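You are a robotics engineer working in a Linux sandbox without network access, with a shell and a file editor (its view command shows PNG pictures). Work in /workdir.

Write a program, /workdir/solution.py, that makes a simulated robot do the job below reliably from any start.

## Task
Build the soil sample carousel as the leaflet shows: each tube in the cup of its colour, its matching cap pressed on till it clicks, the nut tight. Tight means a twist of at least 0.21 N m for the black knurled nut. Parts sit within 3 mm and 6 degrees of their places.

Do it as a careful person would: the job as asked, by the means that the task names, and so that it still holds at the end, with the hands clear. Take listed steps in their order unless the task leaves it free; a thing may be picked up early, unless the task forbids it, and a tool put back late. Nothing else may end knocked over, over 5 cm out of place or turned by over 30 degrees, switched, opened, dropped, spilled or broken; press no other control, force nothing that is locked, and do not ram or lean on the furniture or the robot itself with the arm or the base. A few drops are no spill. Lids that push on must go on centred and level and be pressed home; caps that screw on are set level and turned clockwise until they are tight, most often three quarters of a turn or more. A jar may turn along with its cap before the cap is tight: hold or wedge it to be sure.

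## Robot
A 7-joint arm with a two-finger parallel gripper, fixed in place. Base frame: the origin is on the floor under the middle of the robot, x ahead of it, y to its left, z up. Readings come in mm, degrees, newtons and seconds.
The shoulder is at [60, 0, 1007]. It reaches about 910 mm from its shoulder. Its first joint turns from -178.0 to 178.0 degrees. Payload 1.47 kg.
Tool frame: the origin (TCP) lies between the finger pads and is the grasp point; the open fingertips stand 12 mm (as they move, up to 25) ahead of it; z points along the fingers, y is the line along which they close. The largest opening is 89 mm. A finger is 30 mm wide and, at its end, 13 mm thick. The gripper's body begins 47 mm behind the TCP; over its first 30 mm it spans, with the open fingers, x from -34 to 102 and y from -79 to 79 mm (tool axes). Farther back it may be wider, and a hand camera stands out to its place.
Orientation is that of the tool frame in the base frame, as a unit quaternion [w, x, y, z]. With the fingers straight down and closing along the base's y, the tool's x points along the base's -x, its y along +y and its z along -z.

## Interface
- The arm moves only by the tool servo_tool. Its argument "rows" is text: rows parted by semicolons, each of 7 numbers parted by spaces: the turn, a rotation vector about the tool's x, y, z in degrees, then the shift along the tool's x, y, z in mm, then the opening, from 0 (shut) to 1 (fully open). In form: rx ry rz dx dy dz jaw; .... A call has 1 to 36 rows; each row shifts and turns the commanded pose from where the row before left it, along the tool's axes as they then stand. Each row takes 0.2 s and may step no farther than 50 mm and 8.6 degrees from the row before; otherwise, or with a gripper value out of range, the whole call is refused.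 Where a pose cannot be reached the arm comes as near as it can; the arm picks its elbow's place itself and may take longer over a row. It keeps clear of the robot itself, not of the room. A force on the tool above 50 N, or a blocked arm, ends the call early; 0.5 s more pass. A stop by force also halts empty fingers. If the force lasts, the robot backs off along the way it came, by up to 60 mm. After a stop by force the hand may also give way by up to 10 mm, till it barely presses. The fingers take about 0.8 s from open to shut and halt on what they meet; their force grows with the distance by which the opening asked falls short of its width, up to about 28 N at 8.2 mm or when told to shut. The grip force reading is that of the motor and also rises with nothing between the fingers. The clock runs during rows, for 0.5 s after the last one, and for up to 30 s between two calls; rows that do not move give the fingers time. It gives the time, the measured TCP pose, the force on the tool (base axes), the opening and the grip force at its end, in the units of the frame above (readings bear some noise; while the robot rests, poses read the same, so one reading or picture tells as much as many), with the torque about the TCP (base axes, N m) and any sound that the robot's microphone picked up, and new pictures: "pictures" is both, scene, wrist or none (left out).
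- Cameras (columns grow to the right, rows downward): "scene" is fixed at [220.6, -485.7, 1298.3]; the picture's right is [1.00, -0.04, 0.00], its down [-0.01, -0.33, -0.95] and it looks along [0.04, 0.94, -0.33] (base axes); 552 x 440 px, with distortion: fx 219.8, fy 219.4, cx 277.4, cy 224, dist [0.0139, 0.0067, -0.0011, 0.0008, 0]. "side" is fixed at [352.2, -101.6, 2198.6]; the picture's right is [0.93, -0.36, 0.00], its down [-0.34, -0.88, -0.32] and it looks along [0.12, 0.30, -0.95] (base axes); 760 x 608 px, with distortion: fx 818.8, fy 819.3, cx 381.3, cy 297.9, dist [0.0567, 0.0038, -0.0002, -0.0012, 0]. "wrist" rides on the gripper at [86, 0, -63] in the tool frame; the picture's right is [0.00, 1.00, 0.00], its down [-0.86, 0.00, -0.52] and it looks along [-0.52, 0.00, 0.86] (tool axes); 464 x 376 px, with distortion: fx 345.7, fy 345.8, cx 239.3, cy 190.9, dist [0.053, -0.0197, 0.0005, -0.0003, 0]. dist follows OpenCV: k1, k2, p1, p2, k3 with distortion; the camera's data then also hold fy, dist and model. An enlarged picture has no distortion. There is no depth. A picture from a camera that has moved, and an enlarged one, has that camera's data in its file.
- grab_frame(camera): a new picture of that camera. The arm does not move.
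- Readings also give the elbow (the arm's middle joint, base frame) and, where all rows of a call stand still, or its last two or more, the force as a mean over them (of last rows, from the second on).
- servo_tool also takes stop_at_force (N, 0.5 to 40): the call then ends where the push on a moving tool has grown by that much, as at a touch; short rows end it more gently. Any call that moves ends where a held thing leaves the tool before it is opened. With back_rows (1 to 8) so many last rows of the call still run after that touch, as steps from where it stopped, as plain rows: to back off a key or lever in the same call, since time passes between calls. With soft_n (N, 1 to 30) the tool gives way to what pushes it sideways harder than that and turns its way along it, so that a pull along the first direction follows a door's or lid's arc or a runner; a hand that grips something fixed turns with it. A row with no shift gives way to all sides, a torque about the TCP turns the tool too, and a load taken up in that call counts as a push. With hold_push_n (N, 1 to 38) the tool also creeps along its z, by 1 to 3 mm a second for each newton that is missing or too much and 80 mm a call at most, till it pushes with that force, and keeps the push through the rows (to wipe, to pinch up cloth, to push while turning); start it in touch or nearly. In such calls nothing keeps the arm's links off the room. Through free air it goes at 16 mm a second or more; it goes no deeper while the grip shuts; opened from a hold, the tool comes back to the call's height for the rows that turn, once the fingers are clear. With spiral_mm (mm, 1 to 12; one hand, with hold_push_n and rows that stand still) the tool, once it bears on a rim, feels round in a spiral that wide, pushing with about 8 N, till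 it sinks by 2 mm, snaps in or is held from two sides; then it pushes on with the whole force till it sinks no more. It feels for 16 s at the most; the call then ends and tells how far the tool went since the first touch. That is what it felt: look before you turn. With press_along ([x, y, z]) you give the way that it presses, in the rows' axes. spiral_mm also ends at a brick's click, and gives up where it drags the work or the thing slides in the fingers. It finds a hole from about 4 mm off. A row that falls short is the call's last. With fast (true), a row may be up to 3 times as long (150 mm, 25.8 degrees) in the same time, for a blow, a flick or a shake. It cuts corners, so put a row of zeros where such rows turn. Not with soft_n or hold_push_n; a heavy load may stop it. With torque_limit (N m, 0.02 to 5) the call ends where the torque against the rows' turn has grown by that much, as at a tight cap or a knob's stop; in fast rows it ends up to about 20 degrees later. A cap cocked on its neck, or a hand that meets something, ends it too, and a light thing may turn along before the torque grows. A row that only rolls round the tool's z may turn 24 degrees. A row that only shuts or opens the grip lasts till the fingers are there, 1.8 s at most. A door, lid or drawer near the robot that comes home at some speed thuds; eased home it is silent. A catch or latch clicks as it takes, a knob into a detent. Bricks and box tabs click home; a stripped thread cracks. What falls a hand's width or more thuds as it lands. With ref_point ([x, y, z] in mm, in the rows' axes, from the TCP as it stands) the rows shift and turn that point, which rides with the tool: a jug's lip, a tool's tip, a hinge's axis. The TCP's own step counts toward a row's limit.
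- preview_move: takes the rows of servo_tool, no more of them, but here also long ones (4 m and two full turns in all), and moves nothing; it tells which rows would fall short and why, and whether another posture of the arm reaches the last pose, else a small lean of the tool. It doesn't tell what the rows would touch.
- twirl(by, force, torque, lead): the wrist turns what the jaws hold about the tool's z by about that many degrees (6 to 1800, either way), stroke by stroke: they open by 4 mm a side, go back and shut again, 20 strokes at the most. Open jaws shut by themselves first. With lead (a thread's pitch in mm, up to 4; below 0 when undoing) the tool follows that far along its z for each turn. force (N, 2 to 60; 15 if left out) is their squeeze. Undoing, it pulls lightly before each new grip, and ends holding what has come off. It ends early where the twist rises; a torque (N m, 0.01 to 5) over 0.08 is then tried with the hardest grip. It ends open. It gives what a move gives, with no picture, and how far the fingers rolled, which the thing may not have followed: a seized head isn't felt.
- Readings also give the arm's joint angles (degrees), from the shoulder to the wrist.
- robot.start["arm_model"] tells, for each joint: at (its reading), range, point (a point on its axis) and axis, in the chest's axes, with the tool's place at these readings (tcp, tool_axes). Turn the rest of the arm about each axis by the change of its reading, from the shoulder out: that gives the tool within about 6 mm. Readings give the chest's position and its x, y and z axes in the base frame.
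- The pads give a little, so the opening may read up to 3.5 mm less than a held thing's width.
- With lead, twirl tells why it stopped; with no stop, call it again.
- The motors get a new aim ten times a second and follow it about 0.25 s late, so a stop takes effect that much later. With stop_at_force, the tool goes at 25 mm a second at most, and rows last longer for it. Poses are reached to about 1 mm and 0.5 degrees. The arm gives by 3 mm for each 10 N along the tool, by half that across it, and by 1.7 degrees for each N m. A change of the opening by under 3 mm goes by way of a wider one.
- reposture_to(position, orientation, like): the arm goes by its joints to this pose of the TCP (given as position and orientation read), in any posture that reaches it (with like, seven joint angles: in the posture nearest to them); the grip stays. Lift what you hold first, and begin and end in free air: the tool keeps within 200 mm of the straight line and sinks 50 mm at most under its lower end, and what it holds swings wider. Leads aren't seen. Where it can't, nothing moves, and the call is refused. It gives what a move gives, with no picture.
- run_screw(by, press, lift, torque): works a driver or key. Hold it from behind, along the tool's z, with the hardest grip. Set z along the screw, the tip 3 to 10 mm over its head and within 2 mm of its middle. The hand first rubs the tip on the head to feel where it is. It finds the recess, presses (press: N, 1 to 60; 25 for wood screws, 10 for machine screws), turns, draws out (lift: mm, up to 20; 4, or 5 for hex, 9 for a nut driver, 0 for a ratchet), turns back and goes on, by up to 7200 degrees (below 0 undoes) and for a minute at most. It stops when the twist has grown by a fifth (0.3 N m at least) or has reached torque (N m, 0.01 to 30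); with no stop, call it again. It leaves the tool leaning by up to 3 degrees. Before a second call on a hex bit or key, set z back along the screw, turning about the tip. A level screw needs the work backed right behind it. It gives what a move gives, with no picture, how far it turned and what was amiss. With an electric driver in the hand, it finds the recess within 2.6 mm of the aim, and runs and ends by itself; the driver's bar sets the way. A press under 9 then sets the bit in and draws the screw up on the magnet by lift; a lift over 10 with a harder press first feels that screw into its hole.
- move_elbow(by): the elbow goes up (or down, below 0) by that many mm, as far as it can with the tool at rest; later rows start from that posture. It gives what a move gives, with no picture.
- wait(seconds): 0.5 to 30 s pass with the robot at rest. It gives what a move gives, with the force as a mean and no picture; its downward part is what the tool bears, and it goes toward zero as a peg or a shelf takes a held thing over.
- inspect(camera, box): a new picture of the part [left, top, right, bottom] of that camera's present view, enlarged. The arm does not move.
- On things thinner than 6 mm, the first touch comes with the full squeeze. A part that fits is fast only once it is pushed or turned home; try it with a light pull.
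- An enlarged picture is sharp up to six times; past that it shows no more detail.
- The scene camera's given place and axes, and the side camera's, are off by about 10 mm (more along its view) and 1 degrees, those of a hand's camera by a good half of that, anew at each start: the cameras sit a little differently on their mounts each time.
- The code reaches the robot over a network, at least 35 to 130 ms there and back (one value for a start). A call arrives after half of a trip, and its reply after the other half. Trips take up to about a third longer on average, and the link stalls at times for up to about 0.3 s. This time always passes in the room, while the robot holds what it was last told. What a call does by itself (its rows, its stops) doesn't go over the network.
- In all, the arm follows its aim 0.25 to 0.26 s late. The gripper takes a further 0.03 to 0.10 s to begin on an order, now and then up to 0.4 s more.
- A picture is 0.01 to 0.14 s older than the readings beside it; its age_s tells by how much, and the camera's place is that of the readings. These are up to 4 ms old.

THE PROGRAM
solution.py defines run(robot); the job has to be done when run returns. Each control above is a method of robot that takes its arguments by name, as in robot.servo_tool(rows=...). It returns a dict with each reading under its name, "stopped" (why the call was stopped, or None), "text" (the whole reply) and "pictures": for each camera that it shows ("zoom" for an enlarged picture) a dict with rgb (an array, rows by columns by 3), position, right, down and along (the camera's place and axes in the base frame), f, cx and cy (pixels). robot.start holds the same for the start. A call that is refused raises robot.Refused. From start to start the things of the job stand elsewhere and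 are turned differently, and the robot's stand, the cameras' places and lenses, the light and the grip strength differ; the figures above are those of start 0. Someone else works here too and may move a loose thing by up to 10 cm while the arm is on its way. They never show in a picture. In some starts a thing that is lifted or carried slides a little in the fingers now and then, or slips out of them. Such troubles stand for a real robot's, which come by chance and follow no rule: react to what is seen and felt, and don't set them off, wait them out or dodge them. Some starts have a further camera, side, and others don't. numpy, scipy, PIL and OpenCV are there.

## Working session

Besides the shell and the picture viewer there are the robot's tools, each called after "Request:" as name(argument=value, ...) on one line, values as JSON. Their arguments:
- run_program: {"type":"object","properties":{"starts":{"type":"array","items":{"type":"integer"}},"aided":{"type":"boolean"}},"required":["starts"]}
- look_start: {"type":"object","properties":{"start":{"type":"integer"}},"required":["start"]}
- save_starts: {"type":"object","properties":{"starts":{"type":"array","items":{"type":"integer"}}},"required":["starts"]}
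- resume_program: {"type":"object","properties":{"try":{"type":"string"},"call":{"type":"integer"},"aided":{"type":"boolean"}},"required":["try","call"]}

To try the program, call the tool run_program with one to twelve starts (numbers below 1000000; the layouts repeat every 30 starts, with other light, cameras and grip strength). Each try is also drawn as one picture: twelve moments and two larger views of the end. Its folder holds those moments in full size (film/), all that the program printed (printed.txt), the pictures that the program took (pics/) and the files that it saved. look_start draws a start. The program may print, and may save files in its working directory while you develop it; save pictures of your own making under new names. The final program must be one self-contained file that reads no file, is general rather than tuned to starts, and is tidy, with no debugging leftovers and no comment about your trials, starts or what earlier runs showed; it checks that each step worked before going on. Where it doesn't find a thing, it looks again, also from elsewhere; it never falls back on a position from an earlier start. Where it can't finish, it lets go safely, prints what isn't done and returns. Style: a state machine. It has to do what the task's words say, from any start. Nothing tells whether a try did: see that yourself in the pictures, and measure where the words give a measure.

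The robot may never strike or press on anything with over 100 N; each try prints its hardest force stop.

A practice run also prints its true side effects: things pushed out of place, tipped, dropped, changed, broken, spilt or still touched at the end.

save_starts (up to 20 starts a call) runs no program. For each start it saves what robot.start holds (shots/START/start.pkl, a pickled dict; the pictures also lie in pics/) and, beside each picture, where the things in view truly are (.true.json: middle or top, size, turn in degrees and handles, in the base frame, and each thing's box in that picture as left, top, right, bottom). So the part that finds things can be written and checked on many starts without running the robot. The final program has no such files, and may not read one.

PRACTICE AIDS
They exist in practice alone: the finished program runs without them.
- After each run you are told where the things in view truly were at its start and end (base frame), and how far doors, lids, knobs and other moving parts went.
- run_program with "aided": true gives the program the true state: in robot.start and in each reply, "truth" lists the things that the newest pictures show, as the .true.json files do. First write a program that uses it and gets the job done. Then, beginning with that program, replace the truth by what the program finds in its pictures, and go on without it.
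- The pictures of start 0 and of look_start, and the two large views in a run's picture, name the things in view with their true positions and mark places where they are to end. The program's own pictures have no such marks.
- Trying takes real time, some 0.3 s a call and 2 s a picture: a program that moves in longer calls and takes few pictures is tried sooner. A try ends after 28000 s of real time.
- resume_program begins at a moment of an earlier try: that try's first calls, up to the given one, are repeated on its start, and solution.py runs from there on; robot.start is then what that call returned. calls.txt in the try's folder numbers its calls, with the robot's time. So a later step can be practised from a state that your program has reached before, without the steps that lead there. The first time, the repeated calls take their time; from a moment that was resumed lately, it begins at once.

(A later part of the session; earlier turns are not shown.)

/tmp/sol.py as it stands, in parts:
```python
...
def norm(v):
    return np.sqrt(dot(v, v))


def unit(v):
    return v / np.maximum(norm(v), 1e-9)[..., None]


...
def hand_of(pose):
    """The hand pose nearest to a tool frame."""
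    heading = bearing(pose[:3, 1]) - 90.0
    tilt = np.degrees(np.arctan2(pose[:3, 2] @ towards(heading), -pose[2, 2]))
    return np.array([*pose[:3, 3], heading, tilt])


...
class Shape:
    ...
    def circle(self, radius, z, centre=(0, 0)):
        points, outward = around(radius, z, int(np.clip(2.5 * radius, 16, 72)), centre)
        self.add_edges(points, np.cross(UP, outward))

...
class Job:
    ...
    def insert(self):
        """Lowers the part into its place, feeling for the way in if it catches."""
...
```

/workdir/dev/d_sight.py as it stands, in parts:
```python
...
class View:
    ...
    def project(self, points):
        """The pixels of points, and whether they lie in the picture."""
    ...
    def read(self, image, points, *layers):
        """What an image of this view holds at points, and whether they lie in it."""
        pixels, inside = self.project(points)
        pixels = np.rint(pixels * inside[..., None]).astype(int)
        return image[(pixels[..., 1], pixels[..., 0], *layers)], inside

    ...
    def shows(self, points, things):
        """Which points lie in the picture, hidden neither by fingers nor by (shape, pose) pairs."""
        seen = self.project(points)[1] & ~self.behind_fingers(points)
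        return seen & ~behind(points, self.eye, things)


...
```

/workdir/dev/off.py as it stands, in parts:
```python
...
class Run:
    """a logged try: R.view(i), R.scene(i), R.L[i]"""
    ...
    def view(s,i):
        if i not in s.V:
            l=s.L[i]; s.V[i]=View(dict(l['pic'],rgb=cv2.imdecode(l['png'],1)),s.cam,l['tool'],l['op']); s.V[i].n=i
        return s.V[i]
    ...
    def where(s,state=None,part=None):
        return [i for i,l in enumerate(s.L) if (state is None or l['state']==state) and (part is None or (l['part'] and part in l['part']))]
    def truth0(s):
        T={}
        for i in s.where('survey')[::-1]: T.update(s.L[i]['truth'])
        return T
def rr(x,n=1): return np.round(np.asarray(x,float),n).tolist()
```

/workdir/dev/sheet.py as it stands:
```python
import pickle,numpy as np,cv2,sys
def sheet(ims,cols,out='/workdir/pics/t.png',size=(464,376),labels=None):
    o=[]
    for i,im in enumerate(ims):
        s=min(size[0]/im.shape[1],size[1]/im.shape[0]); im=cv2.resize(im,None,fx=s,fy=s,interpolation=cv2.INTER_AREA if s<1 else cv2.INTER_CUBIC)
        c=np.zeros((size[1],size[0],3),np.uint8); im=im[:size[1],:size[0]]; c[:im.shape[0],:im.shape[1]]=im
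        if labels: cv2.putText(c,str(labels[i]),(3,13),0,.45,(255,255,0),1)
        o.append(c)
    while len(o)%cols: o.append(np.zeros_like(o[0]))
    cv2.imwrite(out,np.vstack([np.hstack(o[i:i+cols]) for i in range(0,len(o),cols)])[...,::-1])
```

```bash
cd /workdir && cat dev/f_plan.py
```

```text
# ---------------------------------------------------------------------------------------------
# Planning. A hold is the pose of a part in the tool frame.
# ---------------------------------------------------------------------------------------------

HAND_BOXES = np.array([[[-36, -56, -170], [36, 56, -47]],       # body
                       [[-10, -79, -90], [10, 79, -45]],        # knuckles
                       [[-58, -22, -115], [-34, 22, -78]],      # plug
                       [[68, -18, -100], [112, 18, -60]],       # camera
                       [[36, -15, -135], [90, 15, -90]],        # its stalk
                       [[-56, -56, -300], [56, 56, -150]]])     # wrist
PALM = 47.0
HOVER = 90.0
GRIP_PLAY = 10.0
HEADINGS = np.arange(0.0, 360.0, 10.0)
TILTS = (0, -10, 10, -20, 20, -27, 27, -34, -42, -50, -58, -65)
ROOMY = 9.0


def hands_for(hold, origins, headings, slant=0.0):
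    """The hand poses that put a held part's origin at a point, its axis at a slant to the vertical."""
    hands = np.zeros((len(headings), 5))
    hands[:, 3], hands[:, 4] = headings, wrap(np.degrees(np.arctan2(-hold[0, 2], -hold[2, 2])) + slant)
    hands[:, :3] = origins - tool_axes(hands) @ hold[:3, 3]
    return hands


def best_hold(shape, angle, tilts):
    """The hold, at an angle between part and fingers, whose pads cover most of the grip zone.

    At each of the tilts the pads stay off what the part rests on. None if they cover too little.
    """
    tip, axes = fingertip(shape.grip_width), turn([0, 180.0 + angle, 0])
    axis, depths = axes[:, 2], np.linspace(0, shape.grip_depth, 16)
    zone = shape.height - depths if axis[2] <= 0 else shape.bodies[0, 4] + depths
    ends = np.mgrid[-14:14.1:2, 0:1, tip - 6:tip + 8:0.25].reshape(3, -1).T
    origins = ends - zone[-1] * axis
    lines = origins[:, None] + zone[:, None] * axis
    covered = np.minimum(15 - abs(lines[..., 0]), tip - lines[..., 2]).clip(0, 3).mean(1) * shape.grip_depth / 3
    for tilt in tilts:
        up = tool_axes([0, 0, 0, 0, tilt])[2]
        ground = origins @ up + (shape.hull @ axes.T @ up).min() + shape.flange
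        covered[tip * up[2] - 15 * abs(up[0]) < ground + 2.2] = 0
    best = np.argmax(covered + 0.15 * ends[:, 2] - 0.1 * abs(lines[..., 0].mean(1)))
    return frame(origins[best], axes) if covered[best] > 3 else None


def centred(hold):
    """A hold as it is once the fingers have shut: the part's axis lies midway between them."""
    axis = hold[:3, 2]
    pivot = hold[:3, 3] + axis * dot(axis, 18 * UP - hold[:3, 3])
    righting = Rotation.align_vectors([unit(axis * [1, 0, 1])], [axis])[0].as_matrix()
    return frame(pivot * [1, 0, 1] - righting @ pivot, righting) @ hold


def slid_holds(shape, hold, view):
    """Of the ways in which a part may have slid and swung in the fingers, those a picture supports."""
    holds = [frame((x, 0, z + 18)) @ frame(rotation=turn([0, angle, 0])) @ frame(-18 * UP) @ hold
             for x, z, angle in product(range(-9, 10, 3), range(-6, 19, 2), range(-30, 31, 3))]
    support = pooled(edge_support, shape, view.tool @ np.array(holds), [view], 25)
    return [hold, *(holds[index] for index in np.argsort(-support)[:5])]


def uprights(shape, slant):
    """The slants nearer to standing that one trip can give; a squat part settles the last bit itself."""
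    short = 8.0 * (shape.height < 2 * shape.radius and abs(slant) > 60)
    return [LYING + short, -LYING - short] if abs(slant) > 135 else [short * np.sign(slant)]


def alike(shape, slant):
    """The slant with which a part rests as it does now."""
    return [90.0 * round(slant / 90)]


def hovers(hands, axial):
    """Where the straight way to hand poses begins: above them, or back along the fingers."""
    back = -0.85 * tool_axes(hands)[..., 2] if axial else UP
    return np.concatenate([hands[..., :3] + HOVER * back, hands[..., 3:]], -1)


@dataclass
class Errand:
    """One trip with a part: to the carousel, or else to a spot on the table."""

    part: Thing
    pick: np.ndarray
    axial: bool
    opening: float
    hold: np.ndarray
    merit: float
    slant: float                # of the part when it is set down
    fitting: bool
    spot: np.ndarray = None
    heading: float = 0.0

    @property
    def hover(self):
        return hovers(self.pick, self.axial)


class Planner:
    def __init__(self, arm, scene):
        self.arm, self.scene = arm, scene
        self.headroom = 22.0    # kept on the way across

    def clearance(self, hands, opening, points, load=None):
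        """For each hand pose, the least distance of hand, forearm and load from points and table."""
        boxes = np.vstack([HAND_BOXES, finger_boxes(opening)])
        if load is not None:
            boxes = np.vstack([boxes, [[load.min(0), load.max(0)]]])
        middles, halves = boxes.mean(1), np.ptp(boxes, axis=1) / 2
        _, _, wrists, forearms = posture(hands, self.arm.shoulder)
        points = points[norm(points - hands[:, :3].mean(0)) < norm(np.ptp(hands[:, :3], axis=0)) + 520]
        gaps = []
        for hand, axes, wrist, forearm in zip(hands, tool_axes(hands), wrists, forearms):
            lows = hand[2] + middles @ axes[2] - halves @ abs(axes[2])
            high = points[points[:, 2] > lows.min() - 45]
            local = (high - hand[:3]) @ axes
            local = local[(abs(local[:, 0]) < 160) & (abs(local[:, 1]) < 125)]
            local[:, 1] = abs(local[:, 1])
            near_hand = (abs(local[:, None] - middles) - halves).max(2).min(initial=45)
            links = wrist - np.outer((0, 80, 160), forearm)
            near_arm = norm(high[high[:, 2] > links[:, 2].min() - 105, None] - links).min(initial=105) - 60
            gaps.append(min(near_hand, near_arm, lows[:len(HAND_BOXES)].min() - self.scene.table))
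        return np.array(gaps)

    def fitness(self, hands, opening, points, axial=False):
        """How freely the hand comes to each pose from its hover; below zero it does not."""
        above = hovers(hands, axial)
        way = [hands + (above - hands) * share for share in (0, 0.3, 0.65, 1)] + [raised(above, 50)] * axial
        ease = self.arm.ease(np.array(way)).min(0)
        gaps = np.where(ease > 0, 15.0, -99.0)
        for poses in way:
            some = np.flatnonzero(gaps > 0)
            if len(some):
                gaps[some] = np.minimum(gaps[some], self.clearance(poses[some], opening, points))
        return gaps * np.clip(0.8 + ease / 200, 0.8, 1) - 1.5

    def is_free(self, hand, opening, part=None, hold=None):
        """Whether a hand pose is in easy reach, with room all round."""
        load = None if part is None else apply(hold, part.shape.hull)
        return (self.arm.ease(hand) > 0
                and self.clearance(hand[None], opening, self.scene.obstacles(part), load)[0] > 25)

    def route(self, goal, opening, part=None, hold=None):
        """The lowest clear way to a hand pose, in three legs: up, across and down."""
        arm, points = self.arm, self.scene.obstacles(part)
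        load = None if part is None else apply(hold, part.shape.hull)

        def unwound(hand):
            azimuth = bearing(hand[:3] - arm.shoulder)
            return np.r_[hand[:3], azimuth + (hand[3] - azimuth) % 360, hand[4]]

        def above(hand, z, inward):
            options = np.tile(raised(hand, z - hand[2]), (8, 1))
            options[:, :2] -= np.outer(inward + 25 * np.arange(8), unit((hand[:3] - arm.shoulder)[:2]))
            return options[np.argmax(np.minimum(arm.ease(options), 0))]

        def room(hands):
            return self.clearance(hands, opening, points, load).min()

        start, goal, options = unwound(arm.hand), unwound(np.array(goal, float)), []
        tightest, hardest = min(room(start[None]) - 1, -3), min(arm.ease(start) - 1, -4)
        for inward, rise, steepest in product((0, 90), range(0, 330, 30), (90, 20, 0)):
            if 0 < abs(steepest - 90) and max(abs(start[4]), abs(goal[4])) < steepest + 1:
                continue
            first, last = (above(hand, max(start[2], goal[2]) + rise, inward) for hand in (start, goal))
            eased = (above(np.r_[hand[:4], np.clip(hand[4], -steepest, steepest)], hand[2], 0) for hand in (first, last))
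            corners = [first, *eased, last]
            across = np.vstack([between(a, b, 45) for a, b in zip(corners, corners[1:])])
            up, down = between(start, first, 30), between(last, goal, 30)
            joints = posture(np.vstack([up, across, down]), arm.shoulder)[0]
            if (arm.ease(up).min() < hardest or arm.ease(np.vstack([across, down])).min() < -4
                    or abs(np.diff(joints, axis=0)).max() > 1.5 * HOP_ANGLE):
                continue
            wide, narrow = room(across), room(down)
            if min(wide - 5, narrow + 3, room(up) - tightest) >= 0:
                options.append((min(wide - self.headroom, narrow - 2), up, across, down))
                if options[-1][0] >= 0:
                    break
        if not options:
            raise Trouble("there is no clear way")
        return max(options, key=lambda option: option[0])[1:]

    def picks(self, part, pose, tilt, turns):
        """The ways to grip a part at a tilt, for each turn about the closing line that is to follow."""
        if 12 < lean_of(pose) < 168:
            foot = bearing(-pose[:3, 2])
            sides = [([foot], lean_of(pose)), ([foot + 180], -lean_of(pose))]
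        else:
            sides = [(HEADINGS, posture_of(pose))]
        for headings, slant in sides:
            for goal in turns(part.shape, slant):
                later = wrap(tilt - slant + goal)
                hold = best_hold(part.shape, tilt - slant, (tilt, later)) if -72 < later < 50 else None
                if hold is not None:
                    yield hands_for(hold, pose[:3, 3], headings, slant), goal

    def makeshifts(self, part, pose, hands):
        """Further ways to grip, for tight places: the hands, their play and whether they come axially."""
        options = [(hands, 0)]
        if part.kind == "tube" and posture_of(pose) == LYING:
            pads = hands[0, :3] + 15 * tool_axes(hands[0])[:, 2]
            inward = unit((part.shape.middle(pose) - pads) * [1, 1, 0])
            options = [(np.array([[*(pads + shift * inward + turn(UP * angle) @ (hands[0, :3] - pads)),
                                   hands[0, 3] + angle, hands[0, 4]]
                                  for shift in (0, 14, 27) for angle in {skew, -skew}]), 0.7 * skew)
                       for skew in (0, 15, 28)]
        return [(*option, axial) for axial in ((False, True) if abs(hands[0, 4]) > 25 else (False,))
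                for option in options]

    def errands(self, part, pose, tilts, turns, points, direct=False):
        """The best errands for each tilt, as far as the pick goes; the best first."""
        found = []
        for plain, slant in chain(*(self.picks(part, pose, tilt, turns) for tilt in tilts)):
            for hands, play, axial in self.makeshifts(part, pose, plain) if turns is alike else [(plain, 0, False)]:
                opening = part.shape.grip_width + GRIP_PLAY + play
                merit = self.fitness(hands, opening, points, axial)
                holds = [centred(np.linalg.inv(tool_frame(hand)) @ pose) for hand in hands]
                if direct and part.shape.symmetry:
                    berths = np.vstack([self.berths(part, hold) for hold in holds])
                    merit[(self.arm.ease(raised(berths, part.entry)) < 3) | (self.arm.ease(berths) < 8)] = -99
                for failed in part.failed_grasps:
                    merit *= 1 - 0.4 * (norm(wrap(hands[:, 3:] - failed[3:])) < 25) * (merit > 0)
                best = merit.argmax()
                found.append(Errand(part, hands[best], axial, opening, holds[best], merit[best], slant, direct))
        return sorted((errand for errand in found if errand.merit > 0), key=lambda errand: (
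            0.04 * abs(errand.pick[4]) + 0.15 * errand.opening + 0.5 * errand.axial - min(errand.merit, ROOMY)))

    def direct(self, part, pose, points):
        """The grasp with which a standing part can go straight to its place: upright, if that reaches."""
        if lean_of(pose) > 12:
            return None
        for tilt in (0, -10, -20):
            hands = hands_for(best_hold(part.shape, tilt, [tilt]), self.scene.place_of(part)[:3, 3], HEADINGS)
            if (self.arm.ease(raised(hands, part.entry)) > 3).sum() > 8:
                break
        return next(iter(self.errands(part, pose, [tilt], uprights, points, direct=True)), None)

    def handy(self, part):
        """Whether a part can wait where it is: upright, and not to be hemmed in by the carousel."""
        if part.handy_at is not part.pose:
            if lean_of(part.pose) > 12 or part.pose[2, 3] > self.scene.table + 10:
                return False
            if norm(part.pose[:2, 3] - self.scene.spindle) < 250:
                errand = self.direct(part, part.pose, np.vstack([self.scene.clutter, self.scene.carousel(part)]))
                if errand is None or errand.merit < 4:
                    return False
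        part.handy_at = part.pose
        return True

    def errand(self, part, shift):
        """What to do with a part next, if anything; with shift, it is to go to another spot."""
        points = self.scene.obstacles(part)
        if not shift and self.scene.over_place(part) and not part.on_spindle:
            points = self.scene.obstacles(part, self.scene.socket(part))
        direct = None if shift else self.direct(part, part.pose, points)
        if direct and (direct.merit > 3 or self.scene.over_place(part)):
            return direct
        for turns, least in ((uprights, 3), (alike, direct.merit + 1 if direct else 0)):
            for errand in self.errands(part, part.pose, TILTS, turns, points)[:6]:
                if errand.merit > least and self.find_spot(errand):
                    return errand
        return direct

    def room_for(self, part):
        """An errand that moves away a neighbour which keeps a part from being taken."""
        scene = self.scene
        neighbours = [other for other in scene.loose if other is not part and other.pose is not None]
        for turns in (uprights, alike):
            for errand in self.errands(part, part.pose, TILTS, turns, scene.obstacles(*scene.loose))[:3]:
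                for other in neighbours:
                    hull = apply(other.pose, other.shape.hull)
                    if self.fitness(errand.pick[None], errand.opening, hull, errand.axial)[0] < 1:
                        other.shunned.append((part.pose[:2, 3], 130 + other.shape.radius))
                        shift = self.errand(other, shift=True)
                        if shift:
                            return shift
        return None

    def next_errand(self):
        """First stands up and clears away what needs it; then takes the parts in their order."""
        first, *later = self.scene.loose
        awkward = sorted((part for part in later if part.pose is not None and not self.handy(part)),
                         key=lambda part: (part.failures, -part.shape.middle(part.pose)[2]))
        options = chain((self.errand(part, shift=True) for part in awkward), map(self.room_for, awkward))
        return next(filter(None, options), None) or self.errand(first, shift=False) or self.room_for(first)

    def setting_down(self, errand, spot, headings):
        """The hand poses that set the part of an errand down about a spot."""
        shape, slant = errand.part.shape, np.radians(errand.slant)
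        axes = UP * np.cos(slant) - towards(np.array(headings, float)) * np.sin(slant)
        origins = np.r_[spot, 0] - axes * shape.height / 2
        origins[:, 2] = self.scene.table - (shape.hull @ [np.sin(slant), 0, np.cos(slant)]).min()
        return hands_for(errand.hold, origins, headings, errand.slant)

    def grounded(self, hand, part, hold):
        """A hand pose raised or lowered till the hand or its load touches the table."""
        corners = [corner for box in (*HAND_BOXES, *finger_boxes(0)[1:]) for corner in product(*box.T)]
        tip = fingertip(part.shape.grip_width)
        points = np.vstack([corners, [[-15, 0, tip], [15, 0, tip]], apply(hold, part.shape.hull)])
        return raised(hand, self.scene.table - apply(tool_frame(hand), points)[:, 2].min())

    def find_spot(self, errand):
        """Gives an errand a free spot on the table from which the part is easy to take again."""
        part, scene = errand.part, self.scene
        extent = max(part.shape.radius, part.shape.height / 2 * (45 < abs(errand.slant) < 135))
        points = np.vstack([scene.obstacles(part), scene.carousel()])
        spots, room = scene.floor_space[:, :2], scene.floor_space[:, 2] - extent
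        gap = cKDTree(points[:, :2]).query(spots)[0] - extent
        reach = norm(spots - scene.shoulder[:2])
        merit = (np.minimum(gap, 50) + 0.5 * np.minimum(room, 60) - 0.06 * norm(spots - errand.pick[:2])
                 - 0.3 * np.maximum(reach - 620, 0) - 0.3 * np.maximum(400 - reach, 0))
        merit[(gap < 8) | (room < 5) | (reach > 700) | (norm(spots - scene.spindle) < 140)] = -np.inf
        for spot, radius in part.shunned:
            merit[norm(spots - spot) < radius] = -np.inf
        options = []
        while len(options) < 10 and np.isfinite(merit.max(initial=-np.inf)):
            spot = spots[merit.argmax()]
            merit[norm(spots - spot) < 50] = -np.inf
            hands = self.setting_down(errand, spot, HEADINGS)
            fitness = self.fitness(hands, part.shape.grip_width + GRIP_PLAY, scene.obstacles(part))
            best, further = fitness.argmax(), ROOMY
            pose = levelled(tool_frame(hands[best]) @ errand.hold)
            if posture_of(pose) == STANDING and fitness[best] > 0:
                again = self.direct(part, pose, points)
                further = again.merit - 3 if again else -99
            elif fitness[best] > 0:
                again = self.errands(part, pose, TILTS, uprights, points)
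                further = max((option.merit for option in again), default=0.1)
            options.append((min(fitness[best], further), spot, hands[best, 3]))
            if options[-1][0] >= ROOMY - 1:
                break
        fitness, errand.spot, errand.heading = max(options, key=lambda option: option[0], default=(0, None, 0))
        return fitness > 0

    def berths(self, part, hold, place=None):
        """The hand poses that put a held part in its place on the carousel."""
        place = self.scene.place_of(part) if place is None else place
        headings = HEADINGS
        if part.shape.symmetry:
            headings = [yaw_of(place) - yaw_of(tool_frame(hands_for(hold, 0, [0])[0]) @ hold)]
        return hands_for(hold, place[:3, 3], headings)

    def berth(self, part, hold):
        """The best of the berths: in reach, clear of the rest, and with the place in the camera's sight."""
        hands = self.berths(part, hold)
        if len(hands) == 1:
            return hands[0]
        ease = self.arm.ease(raised(hands, part.entry))
        merit = np.minimum(ease, 40) - 200 * (ease < 0) - 0.03 * abs(wrap(hands[:, 3] - self.arm.hand[3]))
        if not part.on_spindle:
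            outward = bearing(self.scene.place_of(part)[:2, 3] - self.scene.spindle)
            merit -= 30 * (abs(wrap(hands[:, 3] - outward)) < 35)
            points = self.scene.obstacles(part, self.scene.socket(part))
            merit += 5 * np.minimum(12, self.clearance(hands, part.shape.grip_width + GRIP_PLAY, points))
        return hands[merit.argmax()]

    def vantages(self, camera, point, distance, count):
        """Hand poses in free air from which the camera looks at a point from different sides."""
        hands = np.array([camera.hand_facing(point, distance * farther, heading, tilt) for farther in (1, 1.3)
                          for tilt in (0, -15, -55) for heading in HEADINGS[::2]])
        hands = hands[self.arm.ease(hands) > 8]
        hands = hands[self.clearance(hands, FULL_OPENING, self.scene.obstacles()) > 30] if len(hands) else hands
        looks = tool_axes(hands) @ camera.mount[:3, 2]
        merit = -0.002 * norm(hands[:, :3] - point) - 0.001 * abs(wrap(hands[:, 3] - self.arm.hand[3]))
        merit -= 0.4 * behind(hands[:, :3] + tool_axes(hands) @ camera.mount[:3, 3], point + 20 * UP,
                              [(self.scene.base.shape, self.scene.base.pose)])
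        chosen = []
        while len(chosen) < min(count, len(hands)):
            chosen.append(merit.argmax())
            merit -= np.maximum(0.6 - norm(looks - looks[chosen[-1]]), 0) * 2
        return hands[chosen]
```

```bash
cd /workdir && cat dev/zdev.py dev/an.sh dev/tr.sh dev/off.py; ls runs | tail -40
```

```text
# ======================= development aids (never part of the final build) =======================
import pickle as _pk, time as _tm, traceback as _tb
_LOG=[]; _JOB=[None]; _T0=_tm.time(); _TRUTH={}
def _short(n): return {'brass collar':'collar','white cup plate':'cup plate','grey guide plate':'guide plate','orange star keeper':'star','black knurled nut':'nut'}.get(n,n.replace(' sample tube',' tube').replace(' tube cap',' cap'))
_F=[None]
def _say(*a):
    if _F[0] is None: _F[0]=open('trace.txt','w')
    print(*a,file=_F[0],flush=True)
def _r(x,n=1): return np.round(np.asarray(x,float),n).tolist()
def _snapshot(j):
    sc=j.scene; e=j.errand
    return dict(mount=j.camera.mount,ground=j.camera.ground,base=sc.base.pose,parts=[(p.pose if p.pose is None else p.pose.copy(),p.fitted) for p in sc.parts],part=j.part and j.part.name,hold=e and e.hold.copy(),holding=j.holding,clock=j.arm.reply['clock'])
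def _look(self):
    self.arm.settle(); r=self.robot.inspect(camera='wrist',box=self.camera.box); pic=r['pictures']['zoom']
    T={_short(t['name']):t for t in r.get('truth') or []}; _TRUTH.clear(); _TRUTH.update(T)
    _LOG.append(dict(state=self.state_name,pic={k:v for k,v in pic.items() if k!='rgb'},png=cv2.imencode('.png',pic['rgb'])[1],tool=self.arm.measured,op=self.arm.opening,truth=T,**_snapshot(self)))
    v=View(pic,self.camera,self.arm.measured,self.arm.opening); v.n=len(_LOG)-1; return v
Job.look=_look
def _wrap_state(name):
    f=getattr(Job,name)
    def g(self):
        self.state_name=name; t=_tm.process_time(); n=len(_LOG); res=None
        try:
            res=f(self); return res
        except Exception as ex:
            res=ex; raise
        finally:
            a=self.arm; e=self.errand; x=''
            if name=='choose' and res==State.APPROACH: x='pick %s m%.1f%s %s'%(_r(e.pick,0),e.merit,' axial'*e.axial+' skew'*int(e.opening>e.part.shape.grip_width+11),'' if e.spot is None else 'spot %s slant %d h%d'%(_r(e.spot,0),e.slant,e.heading))
            if name=='calibrate' and self.scene.base.pose is not None: x='base %s %.2f mount %s'%(_r(self.scene.base.pose[:3,3],2),yaw_of(self.scene.base.pose),_r(self.camera.mount[:3,3],2))
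            if name in('insert',): x='left %.1f heard %s'%(self.height_left(),a.heard[:40])
            if name=='grasp': x='op %.1f f%.0f'%(a.opening,a.reply['finger_force'])
            if name=='take_stock':
                x='missing %s clutter %d'%([p.name for p in self.scene.parts if p.pose is None],len(self.scene.clutter)); _pk.dump((self.scene.clutter,self.scene.floor_space),open('map.pkl','wb'))
            if name=='check' and self.part.pose is not None: x='off %s yaw %.1f lean %.1f'%(_r(self.part.shape.middle(self.part.pose)-self.part.shape.middle(self.scene.place_of(self.part))),wrap(yaw_of(self.part.pose)-yaw_of(self.scene.base.pose)),lean_of(self.part.pose))
            _say('%4.0f c%d v%d %-9s %-11s cpu%.1f %s%s'%(a.reply['clock'],_CALLS[0],n,name,self.part.name if self.part else '',_tm.process_time()-t,x,'' if isinstance(res,State) else ' !! %r'%res))
    setattr(Job,name,g)
for _s in State:
    if _s is not State.END: _wrap_state(_s.name.lower())
_sight=Scene.sight
def _sight2(self,part,guess,views):
    s=_sight(self,part,guess,views)
    if _JOB[0].state_name=='approach':
        t=_TRUTH.get(part.name); _say('       sight e%.2f c%.2f n%d mark%.1f moved %s lean %.0f'%(s.edges,s.colour,s.count,s.mark,_r(s.pose[:3,3]-guess[:3,3]),lean_of(s.pose)),'err %s %.0f'%(_r(part.shape.middle(s.pose)-t['centre']),wrap(yaw_of(s.pose)-t['yaw']) if part.shape.symmetry else 0) if t else '')
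    return s
Scene.sight=_sight2
_sh=Job.see_hold
def _sh2(self,view):
    h=self.errand.hold; ok=_sh(self,view); g=self.errand.hold; sh=self.part.shape; t=_TRUTH.get(self.part.name); s=judge(sh,view.tool@g,[view])
    _say('       hold ok=%s e%.2f c%.2f d%s rot%s'%(ok,s.edges,s.colour,_r(sh.middle(g)-sh.middle(h),2),_r(Rotation.from_matrix(g[:3,:3]@h[:3,:3].T).as_rotvec(degrees=True))),'err %s tilt %s'%(_r(sh.middle(view.tool@g)-t['centre']),t['tilt']) if t else '')
    return ok
Job.see_hold=_sh2
_sf=Job.see_fitted
def _sf2(self,part,views,others):
    s=_sf(self,part,views,others); _say('       fitted %s e%.2f c%.2f n%d off %s'%(part.name,s.edges,s.colour,s.count,_r(part.shape.middle(s.pose)-part.shape.middle(self.scene.place_of(part))))); return s
Job.see_fitted=_sf2
_cal=Scene.calibrate
def _cal2(self,views):
    s=_cal(self,views); _say('       cal views %d e%.2f mark %.1f'%(len(views),s.edges,s.mark)); return s
Scene.calibrate=_cal2
_press=Arm.press
def _press2(self,force,*a,**k):
    p=self.measured[:3,3]; l=_JOB[0].height_left(); _press(self,force,*a,**k); _say('       PRESS at left %.1f %s %s went %s: %s'%(l,force,list(k),_r(self.measured[:3,3]-p),(self.reply['stopped'] or '')[:70]))
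Arm.press=_press2
_tw=Job.twist_borne
def _tw2(self):
    n=_CALLS[0]; t=_tw(self); _say('       twist %.3f after %d rows'%(t,_CALLS[0]-n-1)); return t
Job.twist_borne=_tw2
_find=Scene.find
def _find2(self,part,views):
    _find(self,part,views); T={}
    for v in views: T.update(_LOG[v.n]['truth'])
    t=T.get(part.name); c=None if part.pose is None else part.shape.middle(part.pose)
    if _JOB[0].state_name!='take_stock' or c is None or (t and (norm(c-t['centre'])>6 or (abs(lean_of(part.pose)-t['tilt'])>10 and part.kind!='collar'))):
        _say('       FIND',part.name,None if c is None else (_r(c,0),round(lean_of(part.pose))),'truth',t and (t['centre'],t['tilt']))
Scene.find=_find2
_lose=Scene.review
def _rev2(self,views):
    a=[p for p in self.parts if p.pose is not None]; _lose(self,views)
    for p in a:
        if p.pose is None: _say('       REVIEW lost',p.name,_r(p.last_seen,0),'truth',(_TRUTH.get(p.name) or {}).get('centre'))
Scene.review=_rev2
_CALLS=[0]
_swing=Arm.swing
def _swing2(self,hand):
    q=posture(hand,self.shoulder)[0]; d=self.joints-q
    try: ok=_swing(self,hand)
    except Exception as ex:
        if _JOB[0].state_name!='survey': _say('       SWING refused',_r(hand,0),'from',_r(self.hand,0),_r(d,0),str(ex)[:80])
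        raise
    if _JOB[0].state_name!='survey' and (abs(d[:6]).max()>45 or not ok or abs(self.joints-q).max()>12): _say('       SWING',ok,_r(hand,0),'by',_r(d,0),'left',_r(self.joints-q,0))
    return ok
Arm.swing=_swing2
# ---- fault injection: the program is not told
DROP=0.0
SCRAMBLE={}
ONLY_PREP=False
_rng=np.random.default_rng(); _glide=Arm.glide; _DROPS={}
def _glide2(self,hands):
    j=_JOB[0]
    if j.holding and j.state_name in('carry','set_down') and _DROPS.get(j.part.name,0)<1 and _rng.random()<DROP*{'nut':2,'star':1.5,'plate':1,'collar':1.5}.get(j.part.kind,1) and self.hand[2]<j.scene.table+190:
        _DROPS[j.part.name]=1; k=_rng.integers(1,len(hands)+1)
        if not _glide(self,hands[:k]): return False
        _say('       INJECT drop',j.part.name,_r(self.hand,0)); self.jaw=min((j.part.shape.grip_width+12)/89,1)
        self.run_rows([[0,0,0,*_rng.normal(0,6,2),0]]*3); self.aim=self.measured
        self.settle(); self.set_opening(0); return False
    return _glide(self,hands)
Arm.glide=_glide2
_next=Planner.next_errand
def _next2(self):
    for name,goal in list(SCRAMBLE.items()):
        p=self.scene.named(name)
        if p.pose is None: continue
        if abs(lean_of(p.pose)-goal)<20 or p.trips>5: _say('       INJECT scrambled',name,round(lean_of(p.pose))); del SCRAMBLE[name]; p.trips=0; continue
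        def turns(shape,slant):
            k=8*(shape.height<30); return [90-k,k-90] if abs(slant)<45 else [(180-k)*np.sign(slant)]
        for e in self.errands(p,p.pose,TILTS,turns,self.scene.obstacles(p))[:8]:
            if e.merit>3 and self.find_spot(e): return e
        _say('       INJECT cannot scramble',name); del SCRAMBLE[name]
    e=_next(self)
    if ONLY_PREP and e and e.fitting: raise GiveUp('prepared')
    return e
Planner.next_errand=_next2
class _Robot:
    def __init__(s,r): s.r=r; s.start=r.start; s.Refused=r.Refused
    def __getattr__(s,n):
        def f(**k):
            _CALLS[0]+=1; r=getattr(s.r,n)(**k)
            st=r.get('stopped')
            if r.get('heard') and 'snap' not in str(r['heard']): _say('       HEARD',r['heard'])
            if (st and 'as much as was asked' not in st and 'spiral_mm' not in k) or 'out of reach' in r['text']: _say('       STOP',n,(st or r['text'][max(r['text'].find('out of reach')-30,0):].split('\n')[0])[:160],r.get('position'),_r(r['joint angles'],0))
            if n=='twirl': _say('       twirl',r.get('fingers rolled'),r['position'],r['wrist_torque'])
            return r
        return f
def run(robot):
    globals()['_rng']=np.random.default_rng(int(abs(sum(robot.start['position']))*10)+int(robot.start['pictures']['wrist']['rgb'].sum()%9973))
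    j=_JOB[0]=Job(_Robot(robot))
    try: j.run()
    except Exception: _say(_tb.format_exc()); print(_tb.format_exc()[-900:])
    finally: _pk.dump(dict(log=_LOG,end=_snapshot(j),start={k:v for k,v in robot.start.items() if k!='pictures'},wrist=robot.start['pictures']['wrist']),open('log.pkl','wb')); _say('real %.0f cpu %.0f'%(_tm.time()-_T0,_tm.process_time()))
#!/bin/sh
# an.sh RUNPREFIX [context]: anomalies of the traces
for d in $(ls -d /workdir/runs/$1* | sort -V); do echo "== $(basename $d) $(tail -1 $d/trace.txt)"; grep -E -B${2:-0} '!!|FIND|REVIEW|INJECT|SWING|STOP|HEARD|Traceback|missing \[.[a-z]' $d/trace.txt | grep -v -e 'STOP twirl the twist' -e '^--' | sed -e 's/  */ /g' -e 's/ cpu[0-9.]*//' -e 's/stopped in row [0-9]*: //' | cut -c1-${3:-150}; done
#!/bin/sh
# tr.sh RUN PATTERN [after] [before]: part of a trace
grep -m1 -A${3:-14} -B${4:-0} -e "$2" /workdir/runs/$1/trace.txt | grep -v -e ' recover ' -e 'cpu0.0 $' | sed -e 's/  */ /g' -e 's/ cpu[0-9.]*//' -e 's/\.0\([],]\)/\1/g' -e 's/, /,/g' -e 's/mark9.0 //' | cut -c1-150
import pickle,sys,time,glob,json; sys.path.insert(0,'/workdir/dev')
from sheet import sheet
import types
_m=types.ModuleType('sol'); sys.modules['sol']=_m
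_src=''.join(open(f).read() for f in sorted(glob.glob('/workdir/dev/[a-z]_*.py'))); open('/tmp/sol.py','w').write(_src)
exec(compile(_src,'/tmp/sol.py','exec'),_m.__dict__); globals().update({k:v for k,v in _m.__dict__.items() if not k.startswith('__')})
def quat(r): w,x,y,z=r['orientation']; return frame(r['position'],Rotation.from_quat([x,y,z,w]).as_matrix())
def survey(n):
    D=pickle.load(open(glob.glob('/workdir/runs/01[23]_start%d/log.pkl'%n)[0],'rb')); cam=Camera(D['start']['wrist'],quat(D['start']))
    return cam,[View(l['pic'],cam,l['tool'],l['op']) for l in D['log']]
STARTS=[0,1,2,3,6,8,9,11,12,13,15,16,18]
def short(n):
    return {'brass collar':'collar','white cup plate':'cup plate','grey guide plate':'guide plate','orange star keeper':'star','black knurled nut':'nut'}.get(n,n.replace(' sample tube',' tube').replace(' tube cap',' cap'))
def truth(n):
    T={}
    for f in glob.glob('/workdir/shots/%d/pics/*.true.json'%n):
        j=json.load(open(f)); j=j if isinstance(j,list) else j.get('things',j)
        for t in j: T[short(t['name'])]=t
    return T
def draw(view,things,S=2,others=(),crop=None):
    im=cv2.resize(view.rgb,None,fx=S,fy=S,interpolation=cv2.INTER_CUBIC); P=[]
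    for shape,pose in things:
        m=match_edges(shape,pose,view,others,1.0); pts=outline(shape.edges[m[0]],pose,view.eye)[0]; _,_,g,nz=misfit(shape,pose,view,m); ok=m[1].copy(); ok[ok]=abs(g)<.3+1.5*nz
        uv=(view.project(pts)[0]+.5)*S-.5; P.append(uv)
        for u,o in zip(uv,ok): cv2.circle(im,(int(round(u[0])),int(round(u[1]))),1,(0,255,255) if o else (255,0,255),-1)
    if crop and len(P[0]):
        c=(P[0].min(0)+P[0].max(0))/2; h=np.ptp(P[0],axis=0).max()*.5*crop+6; a=(c-h).clip(0).astype(int); b=(c+h).astype(int); im=im[a[1]:b[1],a[0]:b[0]]
    return im
def calibrated(n):
    cam,V=survey(n); sc=Scene(np.array([60,0,1007.])); cam.mount,cam.ground,sc.base.pose=pickle.load(open('/tmp/cal%d.pkl'%n,'rb')); return cam,V,sc
def centre(part,pose): return apply(pose,UP*part.shape.height/2)
class Run:
    """a logged try: R.view(i), R.scene(i), R.L[i]"""
    def __init__(s,name):
        s.dir=glob.glob('/workdir/runs/%s*'%name)[0] if not name.startswith('/') else name
        if '_start' in name and not name.startswith('/'): s.dir='/workdir/runs/'+name
        s.D=pickle.load(open(s.dir+'/log.pkl','rb')); s.L=s.D['log']; s.cam=Camera(s.D['wrist'],quat(s.D['start'])); s.given=s.cam.mount
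        s.cam.mount,s.cam.ground=s.D['end']['mount'],s.D['end']['ground']; s.V={}
    def view(s,i):
        if i not in s.V:
            l=s.L[i]; s.V[i]=View(dict(l['pic'],rgb=cv2.imdecode(l['png'],1)),s.cam,l['tool'],l['op']); s.V[i].n=i
        return s.V[i]
    def scene(s,i):
        l=s.L[i] if i is not None else s.D['end']; sc=Scene(np.array([60,0,1007.])); sc.base.pose=l['base'] if l['base'] is not None else s.D['end']['base']
        for p,(pose,f) in zip(sc.parts,l['parts']): p.pose,p.fitted=pose,f
        return sc
    def where(s,state=None,part=None):
        return [i for i,l in enumerate(s.L) if (state is None or l['state']==state) and (part is None or (l['part'] and part in l['part']))]
    def truth0(s):
        T={}
        for i in s.where('survey')[::-1]: T.update(s.L[i]['truth'])
        return T
def rr(x,n=1): return np.round(np.asarray(x,float),n).tolist()
015_start11
015_start12
015_start2
015_start3
015_start4
015_start5
015_start6
015_start7
015_start8
015_start9
016_start11
016_start13
016_start14
016_start15
016_start16
016_start17
016_start18
016_start2
016_start3
016_start5
016_start6
016_start9
017_start15
017_start18
017_start19
017_start2
017_start30
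017_start31
017_start34
017_start37
017_start38
017_start40
017_start42
017_start6
018_start31
018_start34
018_start37
018_start40
018_start43
018_start45
```

```bash
cd /workdir && sh dev/tr.sh 017_start15 'spot is not free' 6 10; echo; sh dev/tr.sh 017_start18 'spot is not free' 6 10; python3 - <<'E'
import sys; sys.path.insert(0,'/workdir/dev')
from off import *
for n in ('017_start15','017_start18'):
    R=Run(n); T=R.truth0()
    print(n)
    for k,t in T.items():
        c=np.array(t['centre'])
        if norm(c[:2]-[344,415])<170: print('  ',k,t['centre'],t.get('size'),t.get('tilt'))
E
```

```text
 REVIEW lost yellow tube [344,412,777] truth [371,441,753]
 FIND yellow tube ([370,442,752],90) truth ([371,441,753],90)
 FIND purple cap ([423,482,747],0) truth ([423,482,747],0)
 332 c234 v48 search purple cap 
 332 c234 v51 choose yellow tube pick [393,465,771,-135,20] m6.4 spot [344,412] slant 0 h120
 sight e0.93 c0.99 n175 moved [0.8,0.2,0.2] lean 90 err [-0,0.7,-0.2] 0
 343 c239 v51 approach yellow tube 
 353 c244 v52 grasp yellow tube op 25.2 f28
 hold ok=True e0.98 c0.87 d[-0.02,-0.06,0] rot[-0,-0.2,0] err [-0.5,0.8,1] tilt 1
 368 c253 v52 set_down yellow tube !! Trouble('the spot is not free')
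 INJECT drop yellow tube [336,427,910,-240,-70]
 375 c258 v53 set_down yellow tube !! Trouble('the yellow tube slipped out of the fingers')
 REVIEW lost purple cap [423,482,747] truth [468,508,747]

 sight e0.86 c0.99 n175 moved [-0.1,-0.3,-0.6] lean 89 err [-0.3,-0.4,-0.5] 0
 286 c201 v47 approach red tube 
 296 c206 v48 grasp red tube op 25.0 f28
 hold ok=True e0.93 c0.97 d[-0.03,-0.02,0.24] rot[0,-0.1,-0] err [-0.3,0.2,0.3] tilt 1
 310 c215 v48 set_down red tube 
 310 c215 v49 choose yellow cap pick [543,500,769,220,-10] m8.7 spot [344,420] slant 0 h0
 sight e0.94 c0.98 n66 moved [-0.2,-0.3,0] lean 0 err [-0.3,-0,-0.1] 0
 325 c222 v49 approach yellow cap 
 335 c227 v50 grasp yellow cap op 31.9 f28
 hold ok=True e0.98 c0.98 d[0.32,-0.01,0.16] rot[0,0.2,-0] err [0.5,-0.5,-0.2] tilt 0
 351 c237 v50 set_down yellow cap !! Trouble('the spot is not free')
 hold ok=True e0.98 c0.98 d[-0.8,-0.01,-0.11] rot[-0,0.2,0.1] err [0.1,0.7,-1.1] tilt 1
 374 c250 v51 set_down yellow cap 
 374 c250 v52 choose purple cap pick [414,467,769,260,-10] m3.9 spot [344,412] slant 0 h0
 sight e1.00 c0.98 n66 moved [0,0.3,0] lean 0 err [-0.2,-0.2,-0.1] 0
 388 c258 v52 approach purple cap 
017_start15
   collar [305.0, 492.0, 744.0] [28.0, 28.0, 9.0] 0
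   yellow tube [420.0, 391.0, 783.0] [26.0, 26.0, 75.0] 0
   blue tube [452.0, 288.0, 753.0] [26.0, 26.0, 75.0] 90
   purple tube [255.0, 372.0, 777.0] [26.0, 26.0, 75.0] 0
   red cap [400.0, 302.0, 747.0] [32.0, 32.0, 14.0] 0
   blue cap [328.0, 319.0, 747.0] [32.0, 32.0, 14.0] 0
   purple cap [423.0, 482.0, 747.0] [32.0, 32.0, 14.0] 0
017_start18
   red tube [349.0, 480.0, 753.0] [26.0, 26.0, 75.0] 90
   yellow tube [450.0, 503.0, 777.0] [26.0, 26.0, 75.0] 0
   blue tube [286.0, 533.0, 777.0] [26.0, 26.0, 75.0] 0
   blue cap [374.0, 336.0, 747.0] [32.0, 32.0, 14.0] 0
   purple cap [413.0, 460.0, 747.0] [32.0, 32.0, 14.0] 0
```

```bash
cd /workdir && grep -n -B8 -A3 'spot is not free' runs/017_start18/trace.txt | cut -c1-200 | tail -6; grep -n -E '^ *(23[0-9]|22[7-9]) ' runs/017_start18/calls.txt | cut -c1-260; python3 - <<'E'
import sys; sys.path.insert(0,'/workdir/dev')
from off import *
ims=[]
for n,ii in (('017_start15',(47,52,53)),('017_start18',(50,51,53))):
    R=Run(n)
    for i in ii:
        print(n,i,R.L[i]['state'],R.L[i]['part'],rr(hand_of(R.L[i]['tool'])))
        ims.append(R.view(i).rgb)
import inspect as I; print(I.getsource(sheet))
sheet(ims,3,'/workdir/pics/t.png') if False else None
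E
```

```text
31- 335 c227 v50 grasp     yellow cap  cpu0.0 op 31.9 f28
32-       hold ok=True e0.98 c0.98 d[0.32, -0.01, 0.16] rot[0.0, 0.2, -0.0] err [0.5, -0.5, -0.2] tilt 0
33: 351 c237 v50 set_down  yellow cap  cpu0.3  !! Trouble('the spot is not free')
34- 352 c238 v51 recover   yellow cap  cpu0.0 
35-       hold ok=True e0.98 c0.98 d[-0.8, -0.01, -0.11] rot[-0.0, 0.2, 0.1] err [0.1, 0.7, -1.1] tilt 1
36- 374 c250 v51 set_down  yellow cap  cpu1.0 
227:227 335.3 s servo_tool
228:228 337.5 s servo_tool
229:229 339.7 s servo_tool
230:230 340.9 s reposture_to
231:231 342.5 s servo_tool
232:232 343.4 s reposture_to
233:233 344.4 s servo_tool
234:234 345.5 s wait
235:235 345.5 s inspect
236:236 346.5 s servo_tool
237:237 350.9 s servo_tool
238:238 352.5 s servo_tool
239:239 355.6 s servo_tool
017_start15 47 approach purple cap [423.7, 482.5, 857.5, -29.9, -0.0]
017_start15 52 set_down yellow tube [335.8, 426.6, 899.0, -239.9, -69.7]
017_start15 53 search yellow tube [398.3, 391.8, 991.3, -239.8, 0.0]
017_start18 50 set_down yellow cap [336.7, 419.5, 857.0, 0.1, -10.0]
017_start18 51 set_down yellow cap [349.1, 486.7, 859.1, -230.1, -9.5]
017_start18 53 search purple cap [344.9, 455.4, 1010.2, -40.1, -14.9]
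def sheet(ims,cols,out='/workdir/pics/t.png',size=(464,376),labels=None):
    o=[]
    for i,im in enumerate(ims):
        s=min(size[0]/im.shape[1],size[1]/im.shape[0]); im=cv2.resize(im,None,fx=s,fy=s,interpolation=cv2.INTER_AREA if s<1 else cv2.INTER_CUBIC)
        c=np.zeros((size[1],size[0],3),np.uint8); im=im[:size[1],:size[0]]; c[:im.shape[0],:im.shape[1]]=im
        if labels: cv2.putText(c,str(labels[i]),(3,13),0,.45,(255,255,0),1)
        o.append(c)
    while len(o)%cols: o.append(np.zeros_like(o[0]))
    cv2.imwrite(out,np.vstack([np.hstack(o[i:i+cols]) for i in range(0,len(o),cols)])[...,::-1])
```

```bash
cd /workdir && python3 - <<'E'
import sys; sys.path.insert(0,'/workdir/dev')
from off import *
ims=[];lab=[]
for n,ii in (('017_start15',(47,52,53)),('017_start18',(50,51,53))):
    R=Run(n)
    for i in ii:
        v=R.view(i); im=v.rgb.copy()
        for p in ([344,412,740],[344,420,740]):
            uv=v.project(np.array(p,float))[0]; cv2.circle(im,(int(uv[0]),int(uv[1])),4,(255,0,255),1)
        ims.append(im); lab.append('%s %d'%(n,i))
sheet(ims,3,labels=lab)
E
```

```text
(no output)
```

View /workdir/pics/t.png

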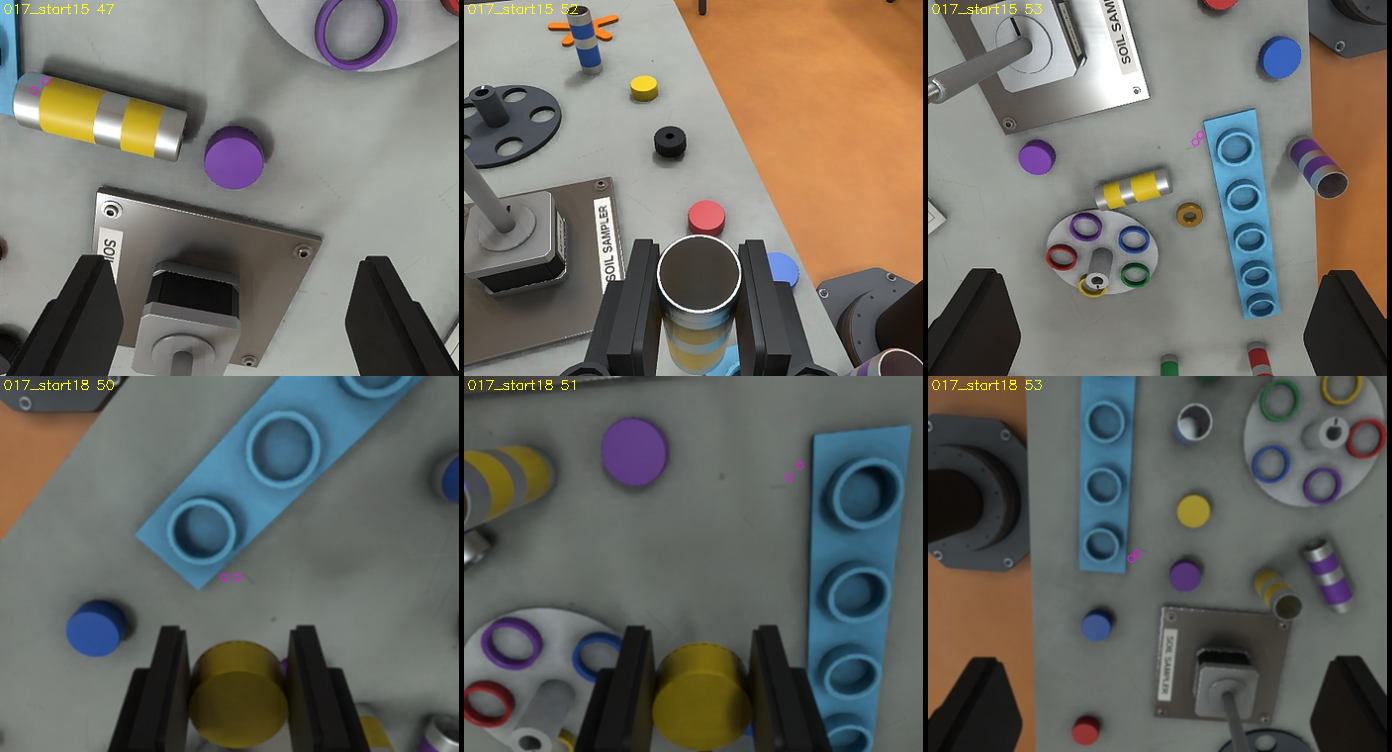

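```bash
cd /workdir && cat > dev/tmap.py <<'E'
import sys; sys.path.insert(0,'/workdir/dev')
from off import *
# tmap.py RUN... : top view mosaic with clutter map and floor space
ims=[]
for n in sys.argv[1:]:
    R=Run(n); cl,fs=pickle.load(open(R.dir+'/map.pkl','rb'))
    xs,ys=np.meshgrid(np.arange(-100,950,2.),np.arange(850,-750,-2.)); P=np.c_[xs.ravel(),ys.ravel(),np.full(xs.size,740.)]
    acc=np.zeros((len(P),3)); w=np.zeros(len(P))
    for i in R.where('survey')[:32:2]:
        v=R.view(i); c,ins=v.read(v.rgb,P); k=ins*unit(v.eye-P)[:,2]**12; k[ins]*=v.shows(P[ins],[]); acc+=c*k[:,None]; w+=k
    im=np.uint8(acc/np.maximum(w,1e-9)[:,None]).reshape(*xs.shape,3).copy()
    for p in fs[(fs[:,2]>21)]: cv2.circle(im,(int((p[0]+100)/2),int((850-p[1])/2)),0,(0,200,0),-1)
    for p in cl: cv2.circle(im,(int((p[0]+100)/2),int((850-p[1])/2)),1,(255,0,255),-1)
    ims.append(im)
sheet(ims,min(3,len(ims)),size=(525,800),labels=sys.argv[1:])
E
export OMP_NUM_THREADS=1 OPENBLAS_NUM_THREADS=1; python3 dev/tmap.py 017_start15 017_start18 018_start45
```

```text
(no output)
```

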